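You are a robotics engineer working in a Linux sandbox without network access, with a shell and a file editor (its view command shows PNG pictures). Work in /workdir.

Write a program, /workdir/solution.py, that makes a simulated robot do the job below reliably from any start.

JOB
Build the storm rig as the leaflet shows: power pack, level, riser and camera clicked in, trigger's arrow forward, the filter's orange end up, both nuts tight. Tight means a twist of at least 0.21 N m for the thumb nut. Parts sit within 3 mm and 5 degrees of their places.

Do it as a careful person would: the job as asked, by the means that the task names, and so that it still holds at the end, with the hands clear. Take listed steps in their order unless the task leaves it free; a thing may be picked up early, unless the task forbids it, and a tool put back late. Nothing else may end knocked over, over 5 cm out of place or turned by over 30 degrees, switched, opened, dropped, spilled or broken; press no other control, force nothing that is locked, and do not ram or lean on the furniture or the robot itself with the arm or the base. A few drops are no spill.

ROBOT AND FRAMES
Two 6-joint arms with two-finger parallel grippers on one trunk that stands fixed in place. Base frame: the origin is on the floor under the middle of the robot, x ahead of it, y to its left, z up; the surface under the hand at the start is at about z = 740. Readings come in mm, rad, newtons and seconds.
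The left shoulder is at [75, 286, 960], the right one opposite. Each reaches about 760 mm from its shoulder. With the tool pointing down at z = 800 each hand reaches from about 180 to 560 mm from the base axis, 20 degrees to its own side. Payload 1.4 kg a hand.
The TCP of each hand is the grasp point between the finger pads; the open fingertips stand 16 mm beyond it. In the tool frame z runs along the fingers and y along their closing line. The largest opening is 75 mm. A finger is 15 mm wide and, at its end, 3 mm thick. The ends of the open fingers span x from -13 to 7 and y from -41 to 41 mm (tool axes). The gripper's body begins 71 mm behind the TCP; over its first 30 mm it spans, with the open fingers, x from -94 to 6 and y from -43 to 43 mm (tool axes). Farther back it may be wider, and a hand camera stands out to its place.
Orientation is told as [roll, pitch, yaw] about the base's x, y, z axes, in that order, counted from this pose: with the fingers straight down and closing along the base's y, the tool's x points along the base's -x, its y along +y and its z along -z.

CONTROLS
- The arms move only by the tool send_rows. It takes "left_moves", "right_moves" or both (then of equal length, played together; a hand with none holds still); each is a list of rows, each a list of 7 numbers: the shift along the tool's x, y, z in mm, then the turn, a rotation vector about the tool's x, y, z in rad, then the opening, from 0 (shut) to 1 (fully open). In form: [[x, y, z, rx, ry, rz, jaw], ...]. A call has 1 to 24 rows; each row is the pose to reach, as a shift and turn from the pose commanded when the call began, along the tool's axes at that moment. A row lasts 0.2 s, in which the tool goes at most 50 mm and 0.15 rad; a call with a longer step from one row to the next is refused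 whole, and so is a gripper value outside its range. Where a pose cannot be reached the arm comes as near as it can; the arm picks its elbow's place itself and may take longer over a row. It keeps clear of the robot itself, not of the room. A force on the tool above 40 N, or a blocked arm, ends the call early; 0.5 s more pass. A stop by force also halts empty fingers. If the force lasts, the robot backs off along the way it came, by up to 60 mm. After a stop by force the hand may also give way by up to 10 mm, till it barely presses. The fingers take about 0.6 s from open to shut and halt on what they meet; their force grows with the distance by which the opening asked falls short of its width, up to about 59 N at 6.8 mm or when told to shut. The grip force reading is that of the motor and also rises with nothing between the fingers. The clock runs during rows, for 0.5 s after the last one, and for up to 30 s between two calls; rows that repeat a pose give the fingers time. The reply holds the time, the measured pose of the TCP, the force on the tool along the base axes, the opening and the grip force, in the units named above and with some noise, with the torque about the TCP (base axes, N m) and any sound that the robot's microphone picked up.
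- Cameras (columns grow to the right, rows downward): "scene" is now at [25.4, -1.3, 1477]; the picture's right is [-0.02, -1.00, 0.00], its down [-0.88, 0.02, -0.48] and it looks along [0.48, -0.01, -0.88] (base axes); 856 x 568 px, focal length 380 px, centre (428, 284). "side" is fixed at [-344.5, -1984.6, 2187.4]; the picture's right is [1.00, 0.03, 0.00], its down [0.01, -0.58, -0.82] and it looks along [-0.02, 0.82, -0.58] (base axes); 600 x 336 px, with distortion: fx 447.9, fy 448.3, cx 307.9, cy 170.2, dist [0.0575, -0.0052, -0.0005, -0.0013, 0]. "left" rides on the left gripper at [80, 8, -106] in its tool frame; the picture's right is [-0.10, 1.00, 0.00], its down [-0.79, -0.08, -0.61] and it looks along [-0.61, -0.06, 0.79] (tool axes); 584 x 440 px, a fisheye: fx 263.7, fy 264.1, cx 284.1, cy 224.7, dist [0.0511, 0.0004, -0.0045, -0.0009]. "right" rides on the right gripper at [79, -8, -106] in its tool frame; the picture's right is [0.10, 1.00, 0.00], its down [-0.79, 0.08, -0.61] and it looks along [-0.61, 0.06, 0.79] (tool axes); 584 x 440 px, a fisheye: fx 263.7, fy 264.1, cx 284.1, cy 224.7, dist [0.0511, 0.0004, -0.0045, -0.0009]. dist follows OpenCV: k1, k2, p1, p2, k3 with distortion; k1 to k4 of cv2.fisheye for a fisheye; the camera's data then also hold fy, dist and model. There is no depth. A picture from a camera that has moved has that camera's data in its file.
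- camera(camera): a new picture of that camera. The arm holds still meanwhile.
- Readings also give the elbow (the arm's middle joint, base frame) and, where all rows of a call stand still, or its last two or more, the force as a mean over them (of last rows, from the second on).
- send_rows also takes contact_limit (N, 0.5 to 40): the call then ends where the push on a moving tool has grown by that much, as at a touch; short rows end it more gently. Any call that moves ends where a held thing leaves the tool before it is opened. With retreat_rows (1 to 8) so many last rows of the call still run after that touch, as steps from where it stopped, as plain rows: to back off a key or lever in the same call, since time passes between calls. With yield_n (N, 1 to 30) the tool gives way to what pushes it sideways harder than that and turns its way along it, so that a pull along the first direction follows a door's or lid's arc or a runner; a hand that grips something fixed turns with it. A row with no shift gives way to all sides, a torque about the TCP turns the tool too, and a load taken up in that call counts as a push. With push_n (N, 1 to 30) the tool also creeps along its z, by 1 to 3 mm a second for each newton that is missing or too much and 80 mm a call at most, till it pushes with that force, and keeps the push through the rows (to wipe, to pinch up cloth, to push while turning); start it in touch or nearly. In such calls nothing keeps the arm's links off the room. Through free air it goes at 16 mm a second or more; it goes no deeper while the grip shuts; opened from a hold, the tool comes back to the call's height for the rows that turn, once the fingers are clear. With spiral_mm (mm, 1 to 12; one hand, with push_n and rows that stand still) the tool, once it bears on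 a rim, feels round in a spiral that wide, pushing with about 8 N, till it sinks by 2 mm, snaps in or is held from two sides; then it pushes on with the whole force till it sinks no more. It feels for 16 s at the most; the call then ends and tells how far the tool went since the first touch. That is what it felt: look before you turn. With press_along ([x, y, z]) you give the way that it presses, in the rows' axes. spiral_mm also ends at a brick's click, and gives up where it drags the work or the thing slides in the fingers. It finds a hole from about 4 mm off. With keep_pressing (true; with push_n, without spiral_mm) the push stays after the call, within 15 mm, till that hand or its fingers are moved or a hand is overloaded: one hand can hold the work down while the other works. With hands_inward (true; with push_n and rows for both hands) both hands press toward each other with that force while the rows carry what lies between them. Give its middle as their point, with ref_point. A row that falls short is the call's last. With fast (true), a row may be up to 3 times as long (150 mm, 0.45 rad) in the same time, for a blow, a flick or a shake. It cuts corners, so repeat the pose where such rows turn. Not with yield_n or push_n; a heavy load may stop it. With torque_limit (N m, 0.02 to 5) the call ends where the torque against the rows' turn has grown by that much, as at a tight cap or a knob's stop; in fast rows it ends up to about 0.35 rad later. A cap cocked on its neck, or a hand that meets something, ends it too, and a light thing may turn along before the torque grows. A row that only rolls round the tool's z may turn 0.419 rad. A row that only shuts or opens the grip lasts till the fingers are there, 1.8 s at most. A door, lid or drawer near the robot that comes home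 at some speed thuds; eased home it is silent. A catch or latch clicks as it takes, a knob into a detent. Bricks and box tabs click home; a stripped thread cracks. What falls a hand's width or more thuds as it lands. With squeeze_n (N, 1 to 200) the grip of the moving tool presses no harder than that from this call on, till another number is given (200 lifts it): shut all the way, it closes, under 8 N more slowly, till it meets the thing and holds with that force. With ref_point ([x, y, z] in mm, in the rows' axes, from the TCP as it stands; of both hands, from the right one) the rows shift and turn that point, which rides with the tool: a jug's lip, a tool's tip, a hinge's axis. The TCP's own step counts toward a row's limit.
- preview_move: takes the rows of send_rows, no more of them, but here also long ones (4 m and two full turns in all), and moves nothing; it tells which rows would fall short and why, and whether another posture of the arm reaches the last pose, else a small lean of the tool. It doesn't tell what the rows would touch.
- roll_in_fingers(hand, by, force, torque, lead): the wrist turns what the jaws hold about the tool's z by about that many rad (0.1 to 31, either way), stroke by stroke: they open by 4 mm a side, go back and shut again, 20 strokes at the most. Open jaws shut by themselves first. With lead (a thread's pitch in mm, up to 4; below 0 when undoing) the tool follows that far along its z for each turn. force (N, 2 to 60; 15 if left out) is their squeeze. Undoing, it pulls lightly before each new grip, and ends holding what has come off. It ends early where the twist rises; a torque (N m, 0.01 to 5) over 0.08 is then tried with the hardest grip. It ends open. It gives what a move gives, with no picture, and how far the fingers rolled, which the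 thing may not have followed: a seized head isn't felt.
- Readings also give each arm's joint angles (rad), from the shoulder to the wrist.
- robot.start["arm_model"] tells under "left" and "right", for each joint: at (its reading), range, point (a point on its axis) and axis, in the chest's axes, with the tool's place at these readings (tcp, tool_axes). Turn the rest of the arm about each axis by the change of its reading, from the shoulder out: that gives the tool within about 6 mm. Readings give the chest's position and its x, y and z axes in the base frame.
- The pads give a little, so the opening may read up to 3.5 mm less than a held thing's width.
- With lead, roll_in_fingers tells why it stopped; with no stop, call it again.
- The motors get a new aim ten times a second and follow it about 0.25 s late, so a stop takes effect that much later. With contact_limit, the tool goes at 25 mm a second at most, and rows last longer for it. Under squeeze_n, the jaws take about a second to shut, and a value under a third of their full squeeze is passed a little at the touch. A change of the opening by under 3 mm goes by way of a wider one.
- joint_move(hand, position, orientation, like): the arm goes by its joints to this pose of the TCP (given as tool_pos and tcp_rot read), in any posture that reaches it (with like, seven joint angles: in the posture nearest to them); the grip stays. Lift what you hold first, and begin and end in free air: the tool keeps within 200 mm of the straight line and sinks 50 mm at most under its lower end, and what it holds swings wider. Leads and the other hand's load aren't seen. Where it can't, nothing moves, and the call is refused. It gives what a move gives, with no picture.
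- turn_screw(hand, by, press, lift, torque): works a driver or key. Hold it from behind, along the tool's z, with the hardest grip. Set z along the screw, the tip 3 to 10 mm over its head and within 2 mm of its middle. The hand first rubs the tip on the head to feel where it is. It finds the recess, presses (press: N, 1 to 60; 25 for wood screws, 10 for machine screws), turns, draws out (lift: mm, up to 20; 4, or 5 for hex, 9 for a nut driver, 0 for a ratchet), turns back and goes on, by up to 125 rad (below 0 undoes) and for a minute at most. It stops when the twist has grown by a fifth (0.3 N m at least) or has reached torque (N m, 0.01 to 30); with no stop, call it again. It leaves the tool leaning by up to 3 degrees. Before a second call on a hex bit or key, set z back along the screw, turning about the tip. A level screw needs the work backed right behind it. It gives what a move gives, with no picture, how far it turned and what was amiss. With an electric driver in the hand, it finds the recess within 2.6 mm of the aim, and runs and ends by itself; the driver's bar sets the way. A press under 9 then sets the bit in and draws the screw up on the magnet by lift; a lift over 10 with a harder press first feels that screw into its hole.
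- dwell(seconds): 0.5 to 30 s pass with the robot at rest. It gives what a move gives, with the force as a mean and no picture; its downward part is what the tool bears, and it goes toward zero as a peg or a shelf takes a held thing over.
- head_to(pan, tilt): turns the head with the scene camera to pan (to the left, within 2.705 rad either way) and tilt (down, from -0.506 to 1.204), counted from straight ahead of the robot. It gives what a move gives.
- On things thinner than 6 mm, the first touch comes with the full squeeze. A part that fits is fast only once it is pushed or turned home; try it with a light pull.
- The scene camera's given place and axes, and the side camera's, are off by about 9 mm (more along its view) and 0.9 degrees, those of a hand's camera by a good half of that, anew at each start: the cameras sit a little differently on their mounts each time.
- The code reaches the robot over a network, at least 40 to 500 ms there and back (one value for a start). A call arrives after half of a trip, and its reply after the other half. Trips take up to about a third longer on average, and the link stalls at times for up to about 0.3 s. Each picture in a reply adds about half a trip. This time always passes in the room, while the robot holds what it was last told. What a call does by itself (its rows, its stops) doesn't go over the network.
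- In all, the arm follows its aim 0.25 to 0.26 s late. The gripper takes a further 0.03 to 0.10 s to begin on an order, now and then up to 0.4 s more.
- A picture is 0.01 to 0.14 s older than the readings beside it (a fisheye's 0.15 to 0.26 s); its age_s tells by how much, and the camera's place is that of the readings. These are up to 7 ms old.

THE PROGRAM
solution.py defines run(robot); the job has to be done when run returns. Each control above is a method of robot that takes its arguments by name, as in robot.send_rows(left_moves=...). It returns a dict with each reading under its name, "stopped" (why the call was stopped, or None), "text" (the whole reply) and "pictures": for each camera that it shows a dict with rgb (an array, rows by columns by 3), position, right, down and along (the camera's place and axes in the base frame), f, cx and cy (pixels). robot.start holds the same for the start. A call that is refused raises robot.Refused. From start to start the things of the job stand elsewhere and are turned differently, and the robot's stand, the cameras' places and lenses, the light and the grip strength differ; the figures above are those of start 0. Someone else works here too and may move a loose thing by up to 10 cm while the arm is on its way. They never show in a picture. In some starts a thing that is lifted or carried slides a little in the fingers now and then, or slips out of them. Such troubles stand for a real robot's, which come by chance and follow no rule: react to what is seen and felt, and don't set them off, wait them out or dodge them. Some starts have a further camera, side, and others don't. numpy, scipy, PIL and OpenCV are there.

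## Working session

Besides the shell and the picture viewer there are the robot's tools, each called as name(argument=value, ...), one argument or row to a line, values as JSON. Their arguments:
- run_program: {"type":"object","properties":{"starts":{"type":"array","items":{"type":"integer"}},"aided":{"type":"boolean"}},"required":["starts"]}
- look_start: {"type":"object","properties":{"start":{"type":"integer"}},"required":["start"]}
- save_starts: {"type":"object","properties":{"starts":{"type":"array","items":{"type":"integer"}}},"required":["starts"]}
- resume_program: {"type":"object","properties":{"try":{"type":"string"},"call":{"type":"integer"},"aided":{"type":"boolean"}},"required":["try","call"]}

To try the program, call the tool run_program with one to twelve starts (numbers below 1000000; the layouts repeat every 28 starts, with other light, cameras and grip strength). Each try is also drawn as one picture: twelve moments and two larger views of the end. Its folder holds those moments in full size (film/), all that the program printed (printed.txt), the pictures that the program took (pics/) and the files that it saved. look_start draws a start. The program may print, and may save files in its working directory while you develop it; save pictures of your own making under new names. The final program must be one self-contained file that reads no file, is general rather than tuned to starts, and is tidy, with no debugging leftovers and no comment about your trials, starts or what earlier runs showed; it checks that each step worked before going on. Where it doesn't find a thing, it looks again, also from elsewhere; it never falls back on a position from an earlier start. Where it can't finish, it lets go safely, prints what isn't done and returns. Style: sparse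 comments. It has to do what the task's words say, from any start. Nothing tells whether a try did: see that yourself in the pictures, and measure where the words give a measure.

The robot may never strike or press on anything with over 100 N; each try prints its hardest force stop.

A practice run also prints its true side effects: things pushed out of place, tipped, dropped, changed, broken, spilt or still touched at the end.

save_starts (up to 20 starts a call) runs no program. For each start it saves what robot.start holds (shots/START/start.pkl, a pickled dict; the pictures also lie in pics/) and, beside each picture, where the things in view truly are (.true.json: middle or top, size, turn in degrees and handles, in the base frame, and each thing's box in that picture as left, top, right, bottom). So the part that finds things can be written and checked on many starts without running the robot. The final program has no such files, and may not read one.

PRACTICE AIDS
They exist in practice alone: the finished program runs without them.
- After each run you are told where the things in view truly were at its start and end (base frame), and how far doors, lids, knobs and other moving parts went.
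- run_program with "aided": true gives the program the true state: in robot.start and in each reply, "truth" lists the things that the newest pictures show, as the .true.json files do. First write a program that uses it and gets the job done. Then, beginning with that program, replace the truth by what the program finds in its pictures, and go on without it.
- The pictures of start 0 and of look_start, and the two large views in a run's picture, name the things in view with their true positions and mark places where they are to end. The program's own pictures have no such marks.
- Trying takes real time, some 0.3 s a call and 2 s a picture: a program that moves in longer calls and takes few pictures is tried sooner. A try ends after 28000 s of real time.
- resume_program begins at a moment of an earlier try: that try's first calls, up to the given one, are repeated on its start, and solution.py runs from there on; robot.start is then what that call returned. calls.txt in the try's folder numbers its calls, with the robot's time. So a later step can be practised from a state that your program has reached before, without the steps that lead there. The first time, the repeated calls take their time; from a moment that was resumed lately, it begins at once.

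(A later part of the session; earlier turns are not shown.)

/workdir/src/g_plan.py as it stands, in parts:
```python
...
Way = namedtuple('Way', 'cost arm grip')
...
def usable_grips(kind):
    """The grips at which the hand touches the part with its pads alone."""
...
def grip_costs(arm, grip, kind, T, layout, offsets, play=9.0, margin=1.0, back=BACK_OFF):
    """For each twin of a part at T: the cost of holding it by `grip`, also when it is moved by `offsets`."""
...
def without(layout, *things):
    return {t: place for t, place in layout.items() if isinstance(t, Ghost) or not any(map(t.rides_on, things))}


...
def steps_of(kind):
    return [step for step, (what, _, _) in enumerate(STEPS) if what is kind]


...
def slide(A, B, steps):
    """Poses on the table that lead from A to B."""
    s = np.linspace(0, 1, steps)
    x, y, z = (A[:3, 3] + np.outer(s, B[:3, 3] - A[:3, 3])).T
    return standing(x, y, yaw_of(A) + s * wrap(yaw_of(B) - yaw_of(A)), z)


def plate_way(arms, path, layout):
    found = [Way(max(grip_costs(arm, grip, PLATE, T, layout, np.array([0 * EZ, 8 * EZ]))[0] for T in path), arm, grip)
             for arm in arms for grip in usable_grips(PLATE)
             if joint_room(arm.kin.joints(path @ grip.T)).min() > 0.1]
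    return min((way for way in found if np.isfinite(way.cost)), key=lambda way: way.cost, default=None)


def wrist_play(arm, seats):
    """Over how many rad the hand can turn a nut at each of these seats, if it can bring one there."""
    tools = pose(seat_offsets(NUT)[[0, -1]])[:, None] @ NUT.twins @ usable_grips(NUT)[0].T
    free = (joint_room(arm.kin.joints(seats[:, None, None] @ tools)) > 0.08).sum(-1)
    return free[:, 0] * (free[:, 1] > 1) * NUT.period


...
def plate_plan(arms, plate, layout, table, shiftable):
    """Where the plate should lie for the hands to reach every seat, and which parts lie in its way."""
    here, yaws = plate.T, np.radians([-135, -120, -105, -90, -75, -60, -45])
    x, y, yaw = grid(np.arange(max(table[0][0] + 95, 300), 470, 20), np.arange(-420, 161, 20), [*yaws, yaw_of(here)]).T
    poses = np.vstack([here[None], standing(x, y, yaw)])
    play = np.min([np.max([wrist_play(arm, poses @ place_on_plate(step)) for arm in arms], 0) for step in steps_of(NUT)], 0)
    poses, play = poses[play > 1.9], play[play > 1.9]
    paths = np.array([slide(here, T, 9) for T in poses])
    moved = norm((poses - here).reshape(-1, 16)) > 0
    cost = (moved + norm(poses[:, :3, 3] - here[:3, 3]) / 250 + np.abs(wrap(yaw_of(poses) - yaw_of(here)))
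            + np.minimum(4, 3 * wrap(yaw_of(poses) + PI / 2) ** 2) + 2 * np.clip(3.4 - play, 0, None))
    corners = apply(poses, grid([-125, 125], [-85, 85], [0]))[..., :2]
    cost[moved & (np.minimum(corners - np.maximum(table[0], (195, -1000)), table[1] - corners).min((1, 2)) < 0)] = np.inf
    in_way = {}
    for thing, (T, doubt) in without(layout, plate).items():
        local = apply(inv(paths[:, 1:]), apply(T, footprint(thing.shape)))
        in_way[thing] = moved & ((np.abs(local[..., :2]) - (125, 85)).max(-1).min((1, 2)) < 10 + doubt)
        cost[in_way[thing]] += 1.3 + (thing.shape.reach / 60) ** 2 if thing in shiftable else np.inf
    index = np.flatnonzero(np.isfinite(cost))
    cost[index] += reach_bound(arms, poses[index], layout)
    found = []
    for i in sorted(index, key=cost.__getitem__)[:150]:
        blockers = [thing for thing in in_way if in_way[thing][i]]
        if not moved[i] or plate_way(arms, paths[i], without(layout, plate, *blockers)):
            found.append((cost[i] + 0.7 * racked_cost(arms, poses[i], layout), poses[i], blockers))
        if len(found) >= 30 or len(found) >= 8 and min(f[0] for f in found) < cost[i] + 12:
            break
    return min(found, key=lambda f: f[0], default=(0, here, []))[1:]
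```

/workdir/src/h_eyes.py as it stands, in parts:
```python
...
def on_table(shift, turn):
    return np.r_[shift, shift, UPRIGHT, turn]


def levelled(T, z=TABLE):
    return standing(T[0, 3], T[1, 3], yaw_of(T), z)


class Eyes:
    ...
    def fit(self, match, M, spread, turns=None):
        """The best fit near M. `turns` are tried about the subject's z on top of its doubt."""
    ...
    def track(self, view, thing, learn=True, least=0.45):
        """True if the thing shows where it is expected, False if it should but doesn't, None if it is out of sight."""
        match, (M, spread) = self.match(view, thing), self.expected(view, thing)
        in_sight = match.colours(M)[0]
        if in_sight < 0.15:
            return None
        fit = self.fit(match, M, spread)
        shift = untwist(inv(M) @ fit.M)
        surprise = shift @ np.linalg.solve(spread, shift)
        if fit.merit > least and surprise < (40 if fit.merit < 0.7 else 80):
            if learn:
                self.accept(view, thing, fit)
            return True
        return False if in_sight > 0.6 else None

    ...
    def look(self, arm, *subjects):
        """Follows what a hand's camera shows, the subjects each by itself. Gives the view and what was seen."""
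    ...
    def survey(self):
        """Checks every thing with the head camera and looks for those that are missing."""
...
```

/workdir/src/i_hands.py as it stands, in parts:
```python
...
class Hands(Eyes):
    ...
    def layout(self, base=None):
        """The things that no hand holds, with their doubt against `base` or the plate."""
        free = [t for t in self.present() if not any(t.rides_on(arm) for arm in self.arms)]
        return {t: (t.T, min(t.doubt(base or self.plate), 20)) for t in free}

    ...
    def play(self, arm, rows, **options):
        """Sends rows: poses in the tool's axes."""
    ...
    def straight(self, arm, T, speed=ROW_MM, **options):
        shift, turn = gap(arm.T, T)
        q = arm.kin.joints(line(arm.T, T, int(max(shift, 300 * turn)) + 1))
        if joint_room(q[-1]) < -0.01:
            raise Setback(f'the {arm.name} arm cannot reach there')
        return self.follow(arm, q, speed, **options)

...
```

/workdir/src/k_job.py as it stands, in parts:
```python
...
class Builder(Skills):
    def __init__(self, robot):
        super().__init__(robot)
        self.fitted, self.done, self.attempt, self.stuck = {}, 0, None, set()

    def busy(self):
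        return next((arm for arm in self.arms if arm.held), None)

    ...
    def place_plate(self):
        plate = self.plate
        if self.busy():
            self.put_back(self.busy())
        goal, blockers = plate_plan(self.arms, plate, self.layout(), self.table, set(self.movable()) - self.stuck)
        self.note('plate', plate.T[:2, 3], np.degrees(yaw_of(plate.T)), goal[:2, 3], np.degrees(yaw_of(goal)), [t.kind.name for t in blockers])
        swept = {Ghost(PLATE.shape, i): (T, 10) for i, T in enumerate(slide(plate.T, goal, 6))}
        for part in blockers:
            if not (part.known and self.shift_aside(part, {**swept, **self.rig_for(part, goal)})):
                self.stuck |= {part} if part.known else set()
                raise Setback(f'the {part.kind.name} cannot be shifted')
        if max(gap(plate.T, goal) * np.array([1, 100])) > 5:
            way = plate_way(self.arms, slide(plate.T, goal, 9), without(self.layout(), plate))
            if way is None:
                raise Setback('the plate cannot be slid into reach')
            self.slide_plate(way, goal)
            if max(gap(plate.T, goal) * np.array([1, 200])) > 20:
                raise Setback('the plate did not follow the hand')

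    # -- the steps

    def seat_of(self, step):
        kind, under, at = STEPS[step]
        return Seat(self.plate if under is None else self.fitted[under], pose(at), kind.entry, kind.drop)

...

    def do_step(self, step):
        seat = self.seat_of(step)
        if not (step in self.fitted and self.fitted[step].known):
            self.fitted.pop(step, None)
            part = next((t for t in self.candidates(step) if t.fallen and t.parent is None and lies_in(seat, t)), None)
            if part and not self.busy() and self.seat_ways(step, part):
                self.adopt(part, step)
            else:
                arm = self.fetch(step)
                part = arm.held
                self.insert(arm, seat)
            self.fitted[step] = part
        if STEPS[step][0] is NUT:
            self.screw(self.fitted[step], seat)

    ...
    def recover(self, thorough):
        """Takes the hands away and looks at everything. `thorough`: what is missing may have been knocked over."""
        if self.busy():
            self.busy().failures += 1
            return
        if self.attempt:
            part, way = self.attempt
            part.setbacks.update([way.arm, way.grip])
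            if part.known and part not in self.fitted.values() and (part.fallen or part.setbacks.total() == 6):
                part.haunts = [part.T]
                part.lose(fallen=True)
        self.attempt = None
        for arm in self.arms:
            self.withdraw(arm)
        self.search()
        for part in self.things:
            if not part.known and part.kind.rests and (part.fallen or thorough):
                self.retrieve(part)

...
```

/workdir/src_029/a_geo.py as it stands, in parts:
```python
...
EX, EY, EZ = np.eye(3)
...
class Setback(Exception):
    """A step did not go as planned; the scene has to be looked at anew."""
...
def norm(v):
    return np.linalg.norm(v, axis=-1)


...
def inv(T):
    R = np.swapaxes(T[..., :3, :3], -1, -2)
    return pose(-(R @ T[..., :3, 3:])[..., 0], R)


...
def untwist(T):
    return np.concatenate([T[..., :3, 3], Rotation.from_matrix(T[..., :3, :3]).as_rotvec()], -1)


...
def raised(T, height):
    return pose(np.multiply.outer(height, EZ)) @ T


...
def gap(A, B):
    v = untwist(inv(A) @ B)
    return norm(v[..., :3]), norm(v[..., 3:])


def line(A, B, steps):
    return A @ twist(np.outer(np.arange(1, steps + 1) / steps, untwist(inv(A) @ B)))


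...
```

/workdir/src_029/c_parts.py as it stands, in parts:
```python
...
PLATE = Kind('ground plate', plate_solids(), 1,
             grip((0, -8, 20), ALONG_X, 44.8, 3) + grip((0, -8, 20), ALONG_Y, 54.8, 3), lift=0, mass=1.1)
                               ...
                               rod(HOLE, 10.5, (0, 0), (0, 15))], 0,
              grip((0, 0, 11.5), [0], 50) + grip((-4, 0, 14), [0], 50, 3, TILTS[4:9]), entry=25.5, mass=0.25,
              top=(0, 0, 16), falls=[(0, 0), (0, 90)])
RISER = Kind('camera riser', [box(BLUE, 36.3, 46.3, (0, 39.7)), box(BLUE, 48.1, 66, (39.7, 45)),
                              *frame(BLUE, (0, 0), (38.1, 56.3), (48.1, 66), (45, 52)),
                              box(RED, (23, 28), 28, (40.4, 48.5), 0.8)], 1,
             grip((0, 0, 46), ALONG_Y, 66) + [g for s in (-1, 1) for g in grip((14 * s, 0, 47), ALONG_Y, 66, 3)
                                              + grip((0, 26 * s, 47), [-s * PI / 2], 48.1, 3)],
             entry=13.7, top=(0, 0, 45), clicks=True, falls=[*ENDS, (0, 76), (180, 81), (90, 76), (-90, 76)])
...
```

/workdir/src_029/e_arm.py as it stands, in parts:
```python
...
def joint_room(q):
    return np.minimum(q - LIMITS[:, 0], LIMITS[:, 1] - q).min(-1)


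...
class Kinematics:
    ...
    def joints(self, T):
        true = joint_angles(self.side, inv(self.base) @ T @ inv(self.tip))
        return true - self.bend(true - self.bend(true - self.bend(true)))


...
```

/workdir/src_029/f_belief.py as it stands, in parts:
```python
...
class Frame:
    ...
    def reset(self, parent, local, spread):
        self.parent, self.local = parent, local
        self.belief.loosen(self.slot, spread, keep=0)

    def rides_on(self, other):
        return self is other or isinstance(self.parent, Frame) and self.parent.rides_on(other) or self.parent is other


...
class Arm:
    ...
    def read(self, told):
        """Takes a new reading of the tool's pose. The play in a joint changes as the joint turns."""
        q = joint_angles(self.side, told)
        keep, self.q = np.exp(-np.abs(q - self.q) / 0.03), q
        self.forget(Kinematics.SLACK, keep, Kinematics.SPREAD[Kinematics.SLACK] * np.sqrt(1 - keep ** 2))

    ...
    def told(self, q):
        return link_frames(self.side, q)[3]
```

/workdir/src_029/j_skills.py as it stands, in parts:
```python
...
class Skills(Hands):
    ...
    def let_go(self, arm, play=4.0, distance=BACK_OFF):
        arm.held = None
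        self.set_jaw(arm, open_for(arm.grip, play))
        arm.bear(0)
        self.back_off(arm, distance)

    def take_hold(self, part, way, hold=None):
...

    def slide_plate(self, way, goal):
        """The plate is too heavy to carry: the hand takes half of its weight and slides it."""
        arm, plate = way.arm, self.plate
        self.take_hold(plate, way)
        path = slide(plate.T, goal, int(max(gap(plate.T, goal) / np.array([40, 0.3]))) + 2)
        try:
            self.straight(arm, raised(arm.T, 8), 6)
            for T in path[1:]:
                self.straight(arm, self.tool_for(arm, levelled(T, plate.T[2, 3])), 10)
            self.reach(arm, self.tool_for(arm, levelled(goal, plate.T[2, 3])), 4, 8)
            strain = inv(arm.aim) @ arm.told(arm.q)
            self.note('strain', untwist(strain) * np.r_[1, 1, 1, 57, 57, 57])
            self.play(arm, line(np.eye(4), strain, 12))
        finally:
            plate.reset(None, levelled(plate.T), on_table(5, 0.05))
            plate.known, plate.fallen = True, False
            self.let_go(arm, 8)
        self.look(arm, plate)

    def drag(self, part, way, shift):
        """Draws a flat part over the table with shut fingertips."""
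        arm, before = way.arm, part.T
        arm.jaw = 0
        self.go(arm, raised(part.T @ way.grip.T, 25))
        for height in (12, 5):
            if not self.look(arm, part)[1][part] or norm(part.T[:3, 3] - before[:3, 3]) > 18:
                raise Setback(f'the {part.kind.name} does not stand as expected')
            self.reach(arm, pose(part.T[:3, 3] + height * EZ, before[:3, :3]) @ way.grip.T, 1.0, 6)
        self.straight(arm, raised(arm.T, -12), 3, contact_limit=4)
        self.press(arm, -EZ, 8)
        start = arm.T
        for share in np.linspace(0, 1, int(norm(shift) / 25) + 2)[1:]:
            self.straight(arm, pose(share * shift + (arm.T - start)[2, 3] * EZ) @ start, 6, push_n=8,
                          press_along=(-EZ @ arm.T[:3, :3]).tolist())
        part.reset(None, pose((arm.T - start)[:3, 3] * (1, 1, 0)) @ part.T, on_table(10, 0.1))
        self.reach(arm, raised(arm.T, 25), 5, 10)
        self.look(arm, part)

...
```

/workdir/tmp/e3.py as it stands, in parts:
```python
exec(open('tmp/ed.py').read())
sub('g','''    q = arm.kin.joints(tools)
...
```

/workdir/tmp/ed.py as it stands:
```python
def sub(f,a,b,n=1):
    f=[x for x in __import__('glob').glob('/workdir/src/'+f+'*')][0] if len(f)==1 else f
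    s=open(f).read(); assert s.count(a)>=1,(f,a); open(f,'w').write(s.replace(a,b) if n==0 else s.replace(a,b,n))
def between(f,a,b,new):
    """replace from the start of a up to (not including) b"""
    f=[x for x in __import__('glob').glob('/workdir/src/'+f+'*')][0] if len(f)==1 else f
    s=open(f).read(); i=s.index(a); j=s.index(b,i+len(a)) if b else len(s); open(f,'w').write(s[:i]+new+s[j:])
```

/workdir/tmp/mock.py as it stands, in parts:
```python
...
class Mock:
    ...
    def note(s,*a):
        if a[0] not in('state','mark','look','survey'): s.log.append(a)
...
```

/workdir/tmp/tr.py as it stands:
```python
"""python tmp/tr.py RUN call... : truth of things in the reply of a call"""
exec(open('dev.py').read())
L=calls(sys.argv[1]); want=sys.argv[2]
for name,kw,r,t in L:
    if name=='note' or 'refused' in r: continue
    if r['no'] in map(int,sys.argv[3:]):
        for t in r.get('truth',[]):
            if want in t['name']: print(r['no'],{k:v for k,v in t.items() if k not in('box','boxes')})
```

```bash
cd /workdir && python show.py 029_start0 3 27 45 | cut -c1-220; python tmp/tr.py 029_start0 plate 27 29 39 41 44; for s in 1 4 10; do python show.py 029_start$s 0 | grep -n -E "plate|strain|PRINT" | head -8; done; cat tmp/mock.py; cat rec.py
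```

```text
== 029_start0
27 look plat0.88/4 roof0.97/4 came0.68/5 weig0.93/1 nut0.93/0
28 r 6  [374.9 -45.9 795.3] F [0. 0. -0.] w 62.9 
29 look plat0.86/3 roof0.96/2 came0.65/4 stan0.91/0 weig0.96/2 nut0.91/0 post0.97/0
30 r 7 {'contact_limit': 14} [375.9 -45.8 768.2] F [-0. 1. -0.] w 62.9 
31 r 1  [375.8 -45.6 767.6] F [-5. -4. 0.] w 44.7 
32 r 4  [375.5 -46. 769.2] F [-3. -1. -11.] w 44.7 
33 r 5  [370.7 -44.7 768. ] F [10. 3. -6.] w 44.7 
34 r 7  [367.5 -44.8 767.5] F [6. -4. -6.] w 44.7 
35 r 7  [351.5 -45.8 769.1] F [9. -0. -7.] w 44.7 
35 strain [-44.4 4.4 5.7 0.2 -11.5 -0.8]
36 r 12  [354.6 -45.4 767.9] F [0. -3. 0.] w 44.7 
37 r 1  [353.3 -46.4 768.4] F [1. 1. -1.] w 60.8 
38 r 7  [350.8 -47.9 821.6] F [-0. 1. -2.] w 60.8 
39 look plat0.88/1 roof0.97/4 came0.76/4 trig0.55/0 nut0.83/3 weig0.93/2
39 aside thumb nut 8.5
40 r 11  [253.7 -1.2 818.3] F [0. 0. 0.] w 47.7 
41 look ?plat0.02/1 roof0.90/2 came0.83/1 trig0.78/5 nut0.92/1 leve0.48/4
42 r 3  [251.6 -1. 811.2] F [0. -1. 1.] w 47.7 
43 r 5  [244.3 -2. 787.6] F [0. -0. 1.] w 47.7 
44 look ?plat0.01/0 roof0.83/2 came0.82/5 nut0.87/0 trig0.73/4 leve0.52/2
45 r 7 {'contact_limit': 14} [240.4 0.8 761.1] F [0. -0. 1.] w 47.7 
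27 {'name': 'ground plate', 'centre': [381.0, -42.0, 760.0], 'size': [250.0, 170.0, 41.0], 'yaw': -95.0, 'tilt': 0, 'foot_top_z': [740.0, 781.0]}
29 {'name': 'ground plate', 'centre': [381.0, -42.0, 760.0], 'size': [250.0, 170.0, 41.0], 'yaw': -95.0, 'tilt': 0, 'foot_top_z': [740.0, 781.0]}
39 {'name': 'ground plate', 'centre': [363.0, -42.0, 760.0], 'size': [250.0, 170.0, 41.0], 'yaw': -94.0, 'tilt': 0, 'foot_top_z': [740.0, 781.0]}
41 {'name': 'ground plate', 'centre': [423.0, -55.0, 760.0], 'size': [250.0, 170.0, 41.0], 'yaw': -88.0, 'tilt': 0, 'foot_top_z': [740.0, 781.0]}
44 {'name': 'ground plate', 'centre': [423.0, -55.0, 760.0], 'size': [250.0, 170.0, 41.0], 'yaw': -88.0, 'tilt': 0, 'foot_top_z': [740.0, 781.0]}
2:28 plate [346.2 -56.8] -91.5 [340. -60.] -75.0 []
3:40 PRINT Setback: the left arm fell short of its way.
4:43 plate [345.8 -54.6] -84.2 [345.8 -54.6] -84.2 []
100:564 PRINT Setback: there is no free way for the right arm.
102:567 PRINT Setback: there is no free way for the right arm.
104:568 PRINT Setback: there is no free way for the right arm.
107:575 PRINT Setback: there is no way to bring a thumb nut to its place.
125:727 PRINT The storm rig is built.
2:28 plate [410. -35.] -91.3 [300. -20.] -91.3 ['thumb nut', 'bubble level']
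5:76 PRINT Setback: the right arm fell short of its way.
6:79 plate [403.5 -29.1] -91.7 [340. -20.] -75.0 []
7:94 strain [-22.5 -0.1 7.6 0.4 -5.6 -2.3]
22:177 PRINT Setback: the round weight slipped out of the fingers.
80:455 PRINT Setback: the rain roof slipped out of the fingers.
83:467 PRINT Setback: there is no way to bring a rain roof to its place.
84:470 PRINT Setback: there is no way to bring a rain roof to its place.
2:27 plate [442.6 -175.7] -90.3 [335. -180.] -90.3 ['thumb nut', 'thumb nut']
5:71 PRINT Setback: the right arm fell short of its way.
6:73 plate [435.4 -174.5] -89.9 [335. -180.] -90.0 ['bubble level']
8:102 PRINT Setback: the right arm fell short of its way.
9:104 plate [436. -174.3] -89.8 [335. -180.] -90.0 []
10:115 PRINT Setback: the right arm fell short of its way.
11:117 plate [436.3 -175.2] -89.9 [335. -180.] -90.0 []
12:131 strain [-9. -0.7 8.3 0.2 -2.3 0.2]
"""no-vision mock: python tmp/mock.py layouts..."""
exec(open('dev.py').read())
import re
class Mock:
    class Refused(Exception): pass
    def __init__(s,st): s.start=st; s.r={k:v for k,v in st.items() if k!='pictures'}; s.n=0; s.rows=0; s.log=[]; s.pics=0
    def note(s,*a):
        if a[0] not in('state','mark','look','survey'): s.log.append(a)
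    def send_rows(s,**kw):
        s.n+=1; h='left' if 'left_moves' in kw else 'right'; rows=np.array(kw[h+'_moves']); arm=s.E.arms[h=='right']; s.rows+=len(rows)
        P=twist(np.vstack([np.zeros(6),rows[:,:6]])); a,b=gap(P[:-1],P[1:])
        if a.max()>50 or b.max()>.15 or len(rows)>24: raise s.Refused(f'step {a.max()} {b.max()} {len(rows)}')
        T=arm.told(arm.q)@P[-1]
        if 'contact_limit' in kw and arm.held and kw['contact_limit']<10: T=raised(T,2 if kw['contact_limit']==6 else 5) if arm.held.kind is not TRIGGER else T
        s.r[h+'_tool_pos']=T[:3,3]; s.r[h+'_tcp_rot']=Rotation.from_matrix((T@TOOL_DOWN)[:3,:3]).as_euler('xyz')
        w=rows[-1,6]*75; s.r[h+'_grip_width']=w if w>0 or not arm.grip else arm.grip.width-.5
        return {**s.r,'stopped':None,'text':'',**({'heard':'snap'} if 'push_n' in kw else {})}
    def roll_in_fingers(s,**kw): return {**s.r,'stopped':'twist','text':''}
def world(s):
    f=f'tmp/world{s}.pkl'; st=pickle.load(open(f'shots/{s}/start.pkl','rb')); R=Mock(st)
    if not os.path.exists(f):
        E=Builder(R); from_truth(E,truth_of(s),.5); v=E.view(st['pictures']['scene'])
        for t in E.loose(): E.track(v,t)
        E.outline_table(v); E.find(v,E.things[2],.3); E.outline_table(v); from_truth(E,truth_of(s),.5); E.belief.P*=0.02
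        open(f,'wb').write(freeze(E))
    E=R.E=thaw(open(f,'rb').read(),R)
    E.stuck=set()
    for a in E.arms: a.nudge(Kinematics.MEAN-a.kin.values)
    for t in E.things: t.examined=True; t.setbacks=Counter(); t.rack=(t.parent,t.local); t.haunts=[]
    return E,R
class Seen(dict):
    def __missing__(s,k): return True
def look(s,arm,*a):
    s.robot.pics+=1
    for t in dict.fromkeys([*s.loose(),*a]):
        if norm(s.middle(t)-arm.camera.T[:3,3])<330+2*t.shape.reach: s.belief.measure(s.belief.relation(t,arm.camera),np.zeros(6),[.8,.8,.8,.01,.01,.01])
    return None,Seen()
def why(E,step):
    K=STEPS[step][0]; base,at,*_=E.seat_of(step)
    for part in E.present():
        if part.kind is K and part not in E.fitted.values():
            for tag,T,lay,offs,play in (('pick',part.T,without(E.layout(part),part),lift_offsets(K),9),('seat',base.T@at,without(E.layout(base),part),seat_offsets(K),4)):
                ok=0; best=-9; blk={}
                for arm in E.arms:
                    for g in usable_grips(K):
                        if np.isfinite(grip_costs(arm,g,K,T,lay,offs,play).min()): ok+=1; continue
                        rm=joint_room(arm.kin.joints(T@pose(offs)@(K.twins@g.T)[:,None])).min(1).max(); best=max(best,rm)
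                        if np.isfinite(grip_costs(arm,g,K,T,{},offs,play).min()):
                            b=tuple(sorted({short(t) for t in lay if not np.isfinite(grip_costs(arm,g,K,T,{t:lay[t]},offs,play).min())})); blk[b]=blk.get(b,0)+1
                if not ok: E.note('PRINT',f'  {tag} at {T[:2,3].round()} yaw {np.degrees(yaw_of(T)):.0f} dist {min(norm(T[:2,3]-(60,y)) for y in (-300,300)):.0f} room {best:.2f} {blk}')
def screw(s,nut,seat):
    y=max((s.stroke_range(arm,nut,usable_grips(NUT)[0]) for arm in s.arms),key=len); s.note('span',np.ptp(y) if len(y) else 0); nut.local=seat.at
Skills.screw=screw; Skills.see_held=lambda *a:True; Eyes.look=look; Eyes.survey=lambda s:None; Builder.search=lambda s:None
for s in map(int,sys.argv[1:]):
    E,R=world(s); t0=time.time(); out=[]; pr=print; print=lambda *a:R.note('PRINT',*a)
    miss=[short(t) for t in E.things if not t.known]
    try:
        E.attempt=None; E.swing_clear(); E.persist(E.place_plate)
        for step in range(len(STEPS)):
            if STEPS[step][0] is NUT and sum(t.kind is NUT and t.known and t not in E.fitted.values() for t in E.things)==0: continue
            E.persist(E.do_step,step,tries=4)
    except Setback as e:
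        open(f'tmp/fail{s}.pkl','wb').write(freeze(E))
        why(E,len(E.fitted))
    print=pr
    for l in R.log:
        if l[0]=='plate': out.append(f'({l[1][0]:.0f},{l[1][1]:.0f},{l[2]:.0f})->({l[3][0]:.0f},{l[3][1]:.0f},{l[4]:.0f})'+''.join('~'+n.split()[-1][:4] for n in l[5]))
        if l[0]=='step': out.append(l[2].split()[-1][:3]+f':{l[3][0]}{l[4]:.0f}'+(f'[{l[5]:.0f}]' if l[5]>6 else '')+'>'*l[6])
        if l[0] in('aside','drag'): out.append({'aside':'~','drag':'DRAG'}[l[0]]+l[1].split()[-1][:4]+'X'*(l[2] is None))
        if l[0]=='pass': out.append(f'PASS{l[2][0]}{l[4]:.0f}')
        if l[0]=='span': out.append(f'<{l[1]:.1f}>')
        if l[0]=='PRINT': out.append('\n    !!'+l[1])
    print(s,miss or '',' '.join(out),f'| {R.n}c {R.rows}r {R.pics}p {time.time()-t0:.0f}s',flush=True)


import sys, pickle, time, traceback, base64, zlib, io
np.set_printoptions(precision=1,suppress=True,linewidth=200)
class Rec:
    def __init__(s,robot): s.r=robot; s.start=robot.start; s.Refused=robot.Refused; s.log=[('start',{},s.strip(robot.start),0)]; s.t0=time.process_time(); s.last=robot.start; s.n=0
    def strip(s,r): return {**r,'pictures':{k:{a:b for a,b in p.items() if a!='rgb'} for k,p in r.get('pictures',{}).items()}}
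    def __getattr__(s,name):
        def f(**kw):
            try: r=getattr(s.r,name)(**kw)
            except s.Refused as e: s.log.append((name,kw,{'refused':str(e)},time.process_time()-s.t0)); raise
            s.n+=1; s.log.append((name,kw,s.strip(r),time.process_time()-s.t0)); s.last={**s.last,**r}; return r
        return f
    def note(s,*a): s.log.append(('note',{},tuple(list(x) if isinstance(x,list) else x for x in a),time.process_time()-s.t0))
_run=run
def run(robot):
    R=Rec(robot); globals()['print']=lambda *a:R.note('PRINT',*a)
    try: main(R)
    except Exception: R.note('CRASH',traceback.format_exc()[-900:] if not isinstance(sys.exc_info()[1],Setback) else sys.exc_info()[1].args)
    finally:
        del globals()['print']; pickle.dump(R.log,open('calls.pkl','wb'))
        print('cpu %.0f calls %d'%(time.process_time()-R.t0,R.n),[str(l[2])[:200] for l in R.log if l[0]=='note' and l[2][0] not in('mark','state')][-1:])
KINDS={k.name:k for k in (PLATE,LEVEL,PACK,WEIGHT,RISER,CAMERA,TRIGGER,HOLDER,DARK_FILTER,TALL_FILTER,POST,ROOF,NUT)}
ALLK={**KINDS,**{k.name:k for k in (FILTER_STAND,POST_STAND,LEAFLET)}}
class _P(pickle.Pickler):
    def persistent_id(s,o):
        if isinstance(o,Kind): return 'K'+o.name
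        if isinstance(o,Shape): return 'S'+[n for n,k in ALLK.items() if k.shape is o][0]
        if type(o).__name__ in('Rec','Still','Mock'): return 'R'
        if isinstance(o,type) and o.__name__ in ('Seat','Builder','Belief','Arm','Frame','Thing','Kinematics','Grip','Way'): return 'C'+o.__name__
def freeze(E):
    f=io.BytesIO(); _P(f).dump(E); return zlib.compress(f.getvalue())
def thaw(b,R=None):
    u=pickle.Unpickler.__new__(_U); u.__init__(io.BytesIO(zlib.decompress(b))); u.R=R; return u.load()
class _U(pickle.Unpickler):
    def persistent_load(s,p): return s.R if p=='R' else ALLK[p[1:]] if p[0]=='K' else ALLK[p[1:]].shape if p[0]=='S' else globals()[p[1:]]
Arm.aim=np.eye(4); Thing.fallen=False; Thing.misses=0; Thing.haunts=[]; Arm.failures=0
def _short(t): return t.kind.name.split()[-1][:4] if isinstance(t,Thing) else 'F'
if not hasattr(Eyes,'note'):
    Eyes.note=lambda s,*a: s.robot.note(*a) if hasattr(s.robot,'note') else None
    _fit0,_track0,_look0,_find0,_pic0=Eyes.fit,Eyes.track,Eyes.look,Eyes.find,Eyes.picture
    TR=[]
    def _fit(s,m,M,S,turns=None):
        f=_fit0(s,m,M,S,turns); sh=untwist(inv(M)@f.M); s.lastfit=f'{f.merit:.2f}/{sh@np.linalg.solve(S,sh):.0f}'; return f
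    def _track(s,v,t,*a,**k):
        s.lastfit=''; x=_track0(s,v,t,*a,**k)
        if s.lastfit: TR.append({True:'',False:'!',None:'?'}[x]+_short(t)+s.lastfit)
        return x
    def _find(s,v,t,*a,**k):
        T=t.T; was=t.known; x=_find0(s,v,t,*a,**k)
        if x and was: TR.append(f'FOUND {_short(t)} {norm(T[:3,3]-t.T[:3,3]):.0f}mm {np.degrees(gap(T,t.T)[1]):.0f}deg')
        elif not was: TR.append(('+' if x else '-')+_short(t))
        return x
    def _pic(s,arm=None):
        if isinstance(s.robot,Rec): s.note('state',freeze(s))
        return _pic0(s,arm)
    def _wrap(f,tag):
        def g(s,*a,**k):
            TR.clear(); x=f(s,*a,**k); s.note(tag,' '.join(TR)); return x
        return g
    Eyes.fit,Eyes.track,Eyes.find,Eyes.picture=_fit,_track,_find,_pic
    Eyes.look,Eyes.survey=_wrap(Eyes.look,'look'),_wrap(Eyes.survey,'survey')
    _do0=Builder.do_step
    def _do(s,step):
        if isinstance(s.robot,Rec): s.note('mark',step,s.robot.n,freeze(s))
        return _do0(s,step)
    Builder.do_step=_do
    Skills.see_held=_wrap(Skills.see_held,'held')
def from_truth(E,truth,sd=6):
    T={}
    for t in truth: T.setdefault(t['name'],[]).append(t)
    for th in E.things:
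        k=th.kind
        if k in IN_STANDS:
            ms=[t for kk,_ in IN_STANDS[k] for t in T.get(kk.name,[])]
            if ms: th.reset(None,standing(*np.mean([m['centre'][:2] for m in ms],0),-PI/2),on_table(sd,.05)); th.known=True
        elif th.parent is None and T.get(k.name):
            t=T[k.name].pop(); th.reset(None,standing(*t['centre'][:2],np.radians(t['yaw']))@pose(-k.shape.middle*(1,1,0)),on_table(sd,.05)); th.known=True
```

```bash
cd /workdir && cat tmp/ed.py && cat > tmp/e1.py <<'EOF'
exec(open('tmp/ed.py').read())
# --- seeing
sub('h',"return False if in_sight > 0.6 else None","return False if in_sight > (0.6 if fit.merit > 0.15 else 0.25) else None")
# --- weights fall onto their pegs
sub('c',"""entry=25.5, mass=0.25,
              top=(0, 0, 16), falls""","""entry=25.5, drop=1.5,
              mass=0.25, top=(0, 0, 16), falls""")
# --- plate
between('j',"    def slide_plate(","    def drag(",'''    def slide_plate(self, way, goal):
        """The plate is too heavy to carry: the hand takes half of its weight and slides it. The arm gives like a spring."""
        arm, plate = way.arm, self.plate
        self.take_hold(plate, way)
        try:
            stopped = self.straight(arm, raised(arm.T, 8), 6)
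            for _ in range(36):
                here, strain = levelled(plate.T), inv(arm.aim) @ arm.told(arm.q)
                steps = max(gap(here, goal) / np.array([18, 0.09]))
                if stopped or steps < 0.25 or norm(strain[:3, 3]) > 85:
                    break
                stopped = self.straight(arm, slide(here, goal, int(steps) + 2)[1] @ inv(here) @ arm.T, 10)
            self.note('strain', untwist(strain) * np.r_[1, 1, 1, 57, 57, 57], _)
            if not stopped:
                self.play(arm, line(np.eye(4), inv(arm.aim) @ arm.told(arm.q), 12))
        finally:
            plate.reset(None, levelled(plate.T), on_table(5, 0.05))
            plate.known, plate.fallen = True, False
            self.let_go(arm, 8)
        self.look(arm, plate)

''')
between('g',"def plate_way(","def wrist_play(",'''def plate_way(arms, plate, path, layout):
    def along(T):
        return {t: (T @ inv(plate.T) @ P if t.rides_on(plate) else P, doubt) for t, (P, doubt) in layout.items() if t is not plate}
    found = [Way(max(grip_costs(arm, grip, PLATE, T, along(T), np.array([0 * EZ, 8 * EZ]))[0] for T in path), arm, grip)
             for arm in arms for grip in usable_grips(PLATE)
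             if joint_room(arm.kin.joints(path @ grip.T)).min() > 0.1]
    return min((way for way in found if np.isfinite(way.cost)), key=lambda way: way.cost, default=None)


''')
sub('g',"plate_way(arms, paths[i], without(layout, plate, *blockers))","plate_way(arms, plate, paths[i], without(layout, *blockers))")
sub('k',"plate_way(self.arms, slide(plate.T, goal, 9), without(self.layout(), plate))","plate_way(self.arms, plate, slide(plate.T, goal, 9), self.layout())")
sub('k',"""                raise Setback('the plate did not follow the hand')
""","""                raise Setback('the plate did not follow the hand')
        self.placed = plate.T
""")
sub('k',"self.fitted, self.done, self.attempt, self.stuck = {}, 0, None, set()","self.fitted, self.done, self.attempt, self.placed, self.stuck = {}, 0, None, None, set()")
sub('k',"""    def do_step(self, step):
        seat = self.seat_of(step)
""","""    def do_step(self, step):
        if step <= steps_of(RISER)[0] and max(gap(self.plate.T, self.placed) * np.array([1, 200])) > 18:
            self.place_plate()
        seat = self.seat_of(step)
""")
sub('k',"""            self.busy().failures += 1
            return
""","""            self.busy().failures += 1
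            self.survey()
            return
""")
EOF
python tmp/e1.py && grep -n "def \|^class " src/d_view.py
```

```text
def sub(f,a,b,n=1):
    f=[x for x in __import__('glob').glob('/workdir/src/'+f+'*')][0] if len(f)==1 else f
    s=open(f).read(); assert s.count(a)>=1,(f,a); open(f,'w').write(s.replace(a,b) if n==0 else s.replace(a,b,n))
def between(f,a,b,new):
    """replace from the start of a up to (not including) b"""
    f=[x for x in __import__('glob').glob('/workdir/src/'+f+'*')][0] if len(f)==1 else f
    s=open(f).read(); i=s.index(a); j=s.index(b,i+len(a)) if b else len(s); open(f,'w').write(s[:i]+new+s[j:])
6:def told_pose(picture):
11:def tone(rgb):
18:def likeness(a, b):
22:class View:
25:    def __init__(self, picture, camera):
35:    def balance(self, spots, white):
45:            def terms(uv):
60:    def block(self, X, radii):
66:    def project(self, X):
73:    def rays(self, uv):
82:    def pixel(self, X):
85:    def sample(self, uv, image):
93:    def shows(self, uv, margin=3):
100:def first_hits(scene, dirs, shrink=0.0, up=EZ):
112:def thinned(index, most):
116:class Match:
122:    def __init__(self, view, parts, others, pale=FAINT):
128:    def size(self, M):
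131:    def nearby(self, M, extra=0.0):
132:        def cone(X, reach):
138:    def edges(self, M, others, most):
162:    def face(self, M, others, most):
174:    def colours(self, M):
183:    def pixel_rates(self, M):
187:    def search(self, M, spread, turns):
214:    def hiders(self, M, centre, span):
227:    def steer(self, M, spread, target):
233:    def refine(self, M, prior, spread, reaches):
254:class Edges:
255:    def __init__(self, view, P, uv, normal, change, trust):
258:    def response(self, step):
263:    def offsets(self, reach):
276:    def rates(self, M):
```

```bash
cd /workdir && sed -n 125,282p src/d_view.py
```

```text
        self.middle = (self.skin.min(0) + self.skin.max(0)) / 2
        self.reach = norm(self.skin - self.middle).max()

    def size(self, M):
        return self.view.f[0] * self.reach / max(norm(apply(M, self.middle)), self.reach)

    def nearby(self, M, extra=0.0):
        def cone(X, reach):
            return unit(X), np.arcsin(reach / norm(X)) if reach < norm(X) else PI
        axis, width = cone(apply(M, self.middle), self.reach)
        cones = [cone(apply(N, shape.middle), shape.reach) for shape, N in self.others]
        return [other for other, (a, w) in zip(self.others, cones) if np.arccos(min(a @ axis, 1)) < width + w + extra]

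    def edges(self, M, others, most):
        """The edge points that the picture should show, with the colours to either side."""
        view, own = self.view, [(shape, M @ L) for shape, L in self.parts]
        rows = []
        for (shape, L), (_, N) in zip(self.parts, own):
            P, T, fillet, keep = shape.outline(inv(N)[:3, 3])
            rows.append(np.c_[apply(L, P), T @ L[:3, :3].T, fillet][keep])
        rows = np.vstack(rows)
        P, fillet, X = rows[:, :3], rows[:, 6], apply(M, rows[:, :3])
        uv = view.project(X)
        along = view.project(X + rows[:, 3:6] @ M[:3, :3].T) - uv
        index = thinned(np.flatnonzero(view.shows(uv) & (X[:, 2] > 5) & (norm(along) > 0.12)), 3 * most)
        scene = own + others
        index = thinned(index[first_hits(scene, unit(X[index]), 0.3)[0] > norm(X[index]) - 0.5 - 1.5 * fillet[index]], most)
        uv, normal = uv[index], unit(along[index]) @ [[0, 1], [-1, 0]]
        aside = normal * (1.2 + 0.45 * fillet[index] * view.f[0] / norm(X[index]))[:, None]
        sides = first_hits(scene, view.rays(np.vstack([uv - aside, uv + aside])), up=self.up)
        (t0, t1), (o0, o1), (c0, c1), (n0, n1) = (np.split(x, 2) for x in sides)
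        strong = norm(c1 - c0) > 0.2
        crease = ((n0 * n1).sum(1) < 0.8) | (o0 != o1) | (np.abs(np.minimum(t0, 1e4) - np.minimum(t1, 1e4)) > 8)
        real = (strong | crease) & ((o0 >= 0) & (o0 < len(own)) | (o1 >= 0) & (o1 < len(own)))
        trust = np.where(strong, 1, np.where(np.minimum(c0, c1).min(1) > 0.6, self.pale, FAINT))
        return Edges(view, P[index][real], uv[real], normal[real], (c1 - c0)[real], trust[real])

    def face(self, M, others, most):
        """Pixels that the parts should cover, their colours, and which of them nothing else hides."""
        view, own = self.view, [(shape, M @ L) for shape, L in self.parts]
        uv = np.clip(view.project(apply(M, self.skin)), -100, view.size + 100)
        lo, hi = uv.min(0) - 1, uv.max(0) + 1
        step = max(1.0, np.sqrt(np.prod(hi - lo) / (3 * most)))
        uv = grid(*(np.arange(a + step / 2, b, step) for a, b in zip(lo, hi)))
        depth, owner, colour, _ = first_hits(own, view.rays(uv), up=self.up)
        index = thinned(np.flatnonzero(owner >= 0), most)
        free = view.shows(uv[index]) & (first_hits(others, view.rays(uv[index]))[0] > depth[index])
        return uv[index], colour[index], free

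    def colours(self, M):
        """The share of the parts that is in sight, and how well its colours agree. Near the hand it may lie in shadow."""
        uv, colours, free = self.face(M, self.nearby(M), 400)
        if free.sum() < 5:
            return 0.0, 0.0
        shades = (1, 0.75, 0.5) if norm(apply(M, self.middle)) < 180 else (1,)
        shown = self.view.sample(uv[free], self.view.tones)
        return free.mean(), max(likeness(shown, tone(shade * colours[free])).mean() for shade in shades)

    def pixel_rates(self, M):
        moved = self.view.project(apply(M @ twist(np.vstack([np.zeros(6), 1e-4 * np.eye(6)])), self.middle))
        return moved[0], (moved[1:] - moved[0]).T / 1e-4

    def search(self, M, spread, turns):
        """Shifts and turns the parts' look across the picture. Gives (score, pose) for each turn."""
        view, size = self.view, self.size(M)
        centre, J = self.pixel_rates(M)
        C = J @ spread @ J.T + np.eye(2)
        span = np.minimum(3 * np.sqrt(np.diag(C)), 110)
        step = max(np.clip(size / 22, 1, 3.5), np.sqrt(span.prod() / 350))
        shifts = grid(*(np.arange(-(s // step), s // step + 1) * step for s in span))
        far = ((shifts @ np.linalg.inv(C)) * shifts).sum(1)
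        shifts, far = shifts[far < 9.5][:, None], far[far < 9.5]
        soft = cv2.GaussianBlur(view.rgb, (0, 0), 0.5 * step)
        hiders = self.hiders(M, centre, span + 1.3 * size)
        found = []
        for turn in turns:
            N = M @ pose(self.middle) @ spin(2, turn) @ pose(-self.middle)
            edges, (uv, colours, _) = self.edges(N, [], 110), self.face(N, [], 90)
            if len(edges.uv) < 6 or len(uv) < 4:
                continue
            at, across = edges.uv + shifts, (0.7 + 0.8 * step) * edges.normal
            response = np.minimum(edges.response(view.sample(at + across, soft) - view.sample(at - across, soft)), 1)
            alike = likeness(view.sample(uv + shifts, view.tones), tone(colours))
            score = 1 - 0.012 * far
            for value, where, weight in ((response, at, edges.trust), (alike, uv + shifts, np.ones(len(uv)))):
                score = score * ((value + (0.4 - value) * view.sample(where, hiders)) @ weight) / weight.sum()
            found.append((score.max(), self.steer(N, spread, centre + shifts[score.argmax(), 0])))
        return found

    def hiders(self, M, centre, span):
        """1 at the pixels about `centre` where something lies before the parts."""
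        view = self.view
        mask = np.ones(view.blocked.shape, np.float32)
        lo, hi = np.maximum(centre - span, 1).astype(int), np.minimum(centre + span, view.size - 1).astype(int)
        if (hi > lo + 1).all():
            counts = np.minimum(hi - lo, 70)
            uv = grid(*(np.linspace(a, b, n) for a, b, n in zip(lo, hi - 1, counts)))
            depth = first_hits(self.nearby(M, span.max() / view.f[0]), view.rays(uv))[0]
            hidden = (depth < norm(apply(M, self.middle)) + 0.3 * self.reach) | ~view.shows(uv, 1)
            mask[lo[1]:hi[1], lo[0]:hi[0]] = cv2.resize(np.float32(hidden.reshape(counts).T), tuple(hi - lo))
        return mask

    def steer(self, M, spread, target):
        for _ in range(3):
            centre, J = self.pixel_rates(M)
            M = M @ twist(spread @ J.T @ np.linalg.solve(J @ spread @ J.T + 0.1 * np.eye(2), target - centre))
        return M

    def refine(self, M, prior, spread, reaches):
        """Fits the pose to the picture's edges. Gives it, the share of the edges found, and what they tell (6x6)."""
        stiff, others = np.linalg.inv(spread), self.nearby(M, 0.05)
        for reach in reaches:
            edges = self.edges(M, others, 450)
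            if len(edges.uv) < 10:
                return M, 0.0, np.zeros((6, 6))
            offset, quality = edges.offsets(reach)
            length = edges.trust.sum() * min(1.0, 6 * self.size(M) / len(offset))
            weight = quality * edges.trust * min(length, 60) / edges.trust.sum() / 0.45 ** 2
            for width in np.linspace(reach, max(0.3 * reach, 0.6), 4):
                J, moved = edges.rates(M)
                miss = offset - moved
                w = weight / (1 + (miss / width) ** 2) ** 2
                info = J.T @ (J * w[:, None])
                M = M @ twist(np.linalg.solve(info + stiff, J.T @ (w * miss) + stiff @ untwist(inv(M) @ prior)))
        found, pale = (quality > 0.3) & (np.abs(miss) < 1.2), edges.trust == PALE
        share = np.average(found, weights=edges.trust ** 2)
        return M, min(share, found[pale].mean() + 0.1) if pale.mean() > 0.3 else share, info


class Edges:
    def __init__(self, view, P, uv, normal, change, trust):
        self.view, self.P, self.uv, self.normal, self.change, self.trust = view, P, uv, normal, change, trust

    def response(self, step):
        """How well the colour steps (..., edge, 3) match the expected ones; 1 is well."""
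        signed = np.einsum('...ij,ij->...i', step, unit(self.change) / (0.1 + 0.3 * norm(self.change))[:, None])
        return np.where(self.trust == 1, np.maximum(signed, 0), norm(step) / 0.25)

    def offsets(self, reach):
        """Distance along each normal to the best matching step in the picture, and its quality."""
        s = np.arange(-reach - 1.5, reach + 1.6, 0.5)
        across, side = self.uv + s[:, None, None] * self.normal, self.normal @ [[0, 1], [-1, 0]]
        profile = sum(self.view.sample(across + k * side, self.view.rgb) for k in (-1, 0, 1)) / 3
        response = self.response(profile[4:] - profile[:-4])
        a, b, c, s = response[:-2], response[1:-1], response[2:], s[3:-3]
        merit = np.where((b >= a) & (b > c), np.minimum(b, 1.2) + 0.1 * b, 0) * np.exp(-(s[:, None] / reach) ** 2)
        k, n = merit.argmax(0), np.arange(len(side))
        a, b, c = a[k, n], b[k, n], c[k, n]
        offset = s[k] + 0.25 * np.clip((a - c) / np.minimum(a - 2 * b + c, -1e-6), -1, 1)
        return offset, np.where(merit[k, n] > 0, np.clip((b - 0.2) / 0.6, 0, 1), 0)

    def rates(self, M):
        X = apply(M, self.P)
        uv = self.view.project(X)
        grad = ((self.view.project(X + 0.1 * M[:3, :3].T[:, None]) - uv) * self.normal).sum(-1).T * 10
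        return np.hstack([grad, np.cross(self.P, grad)]), ((uv - self.uv) * self.normal).sum(1)
```

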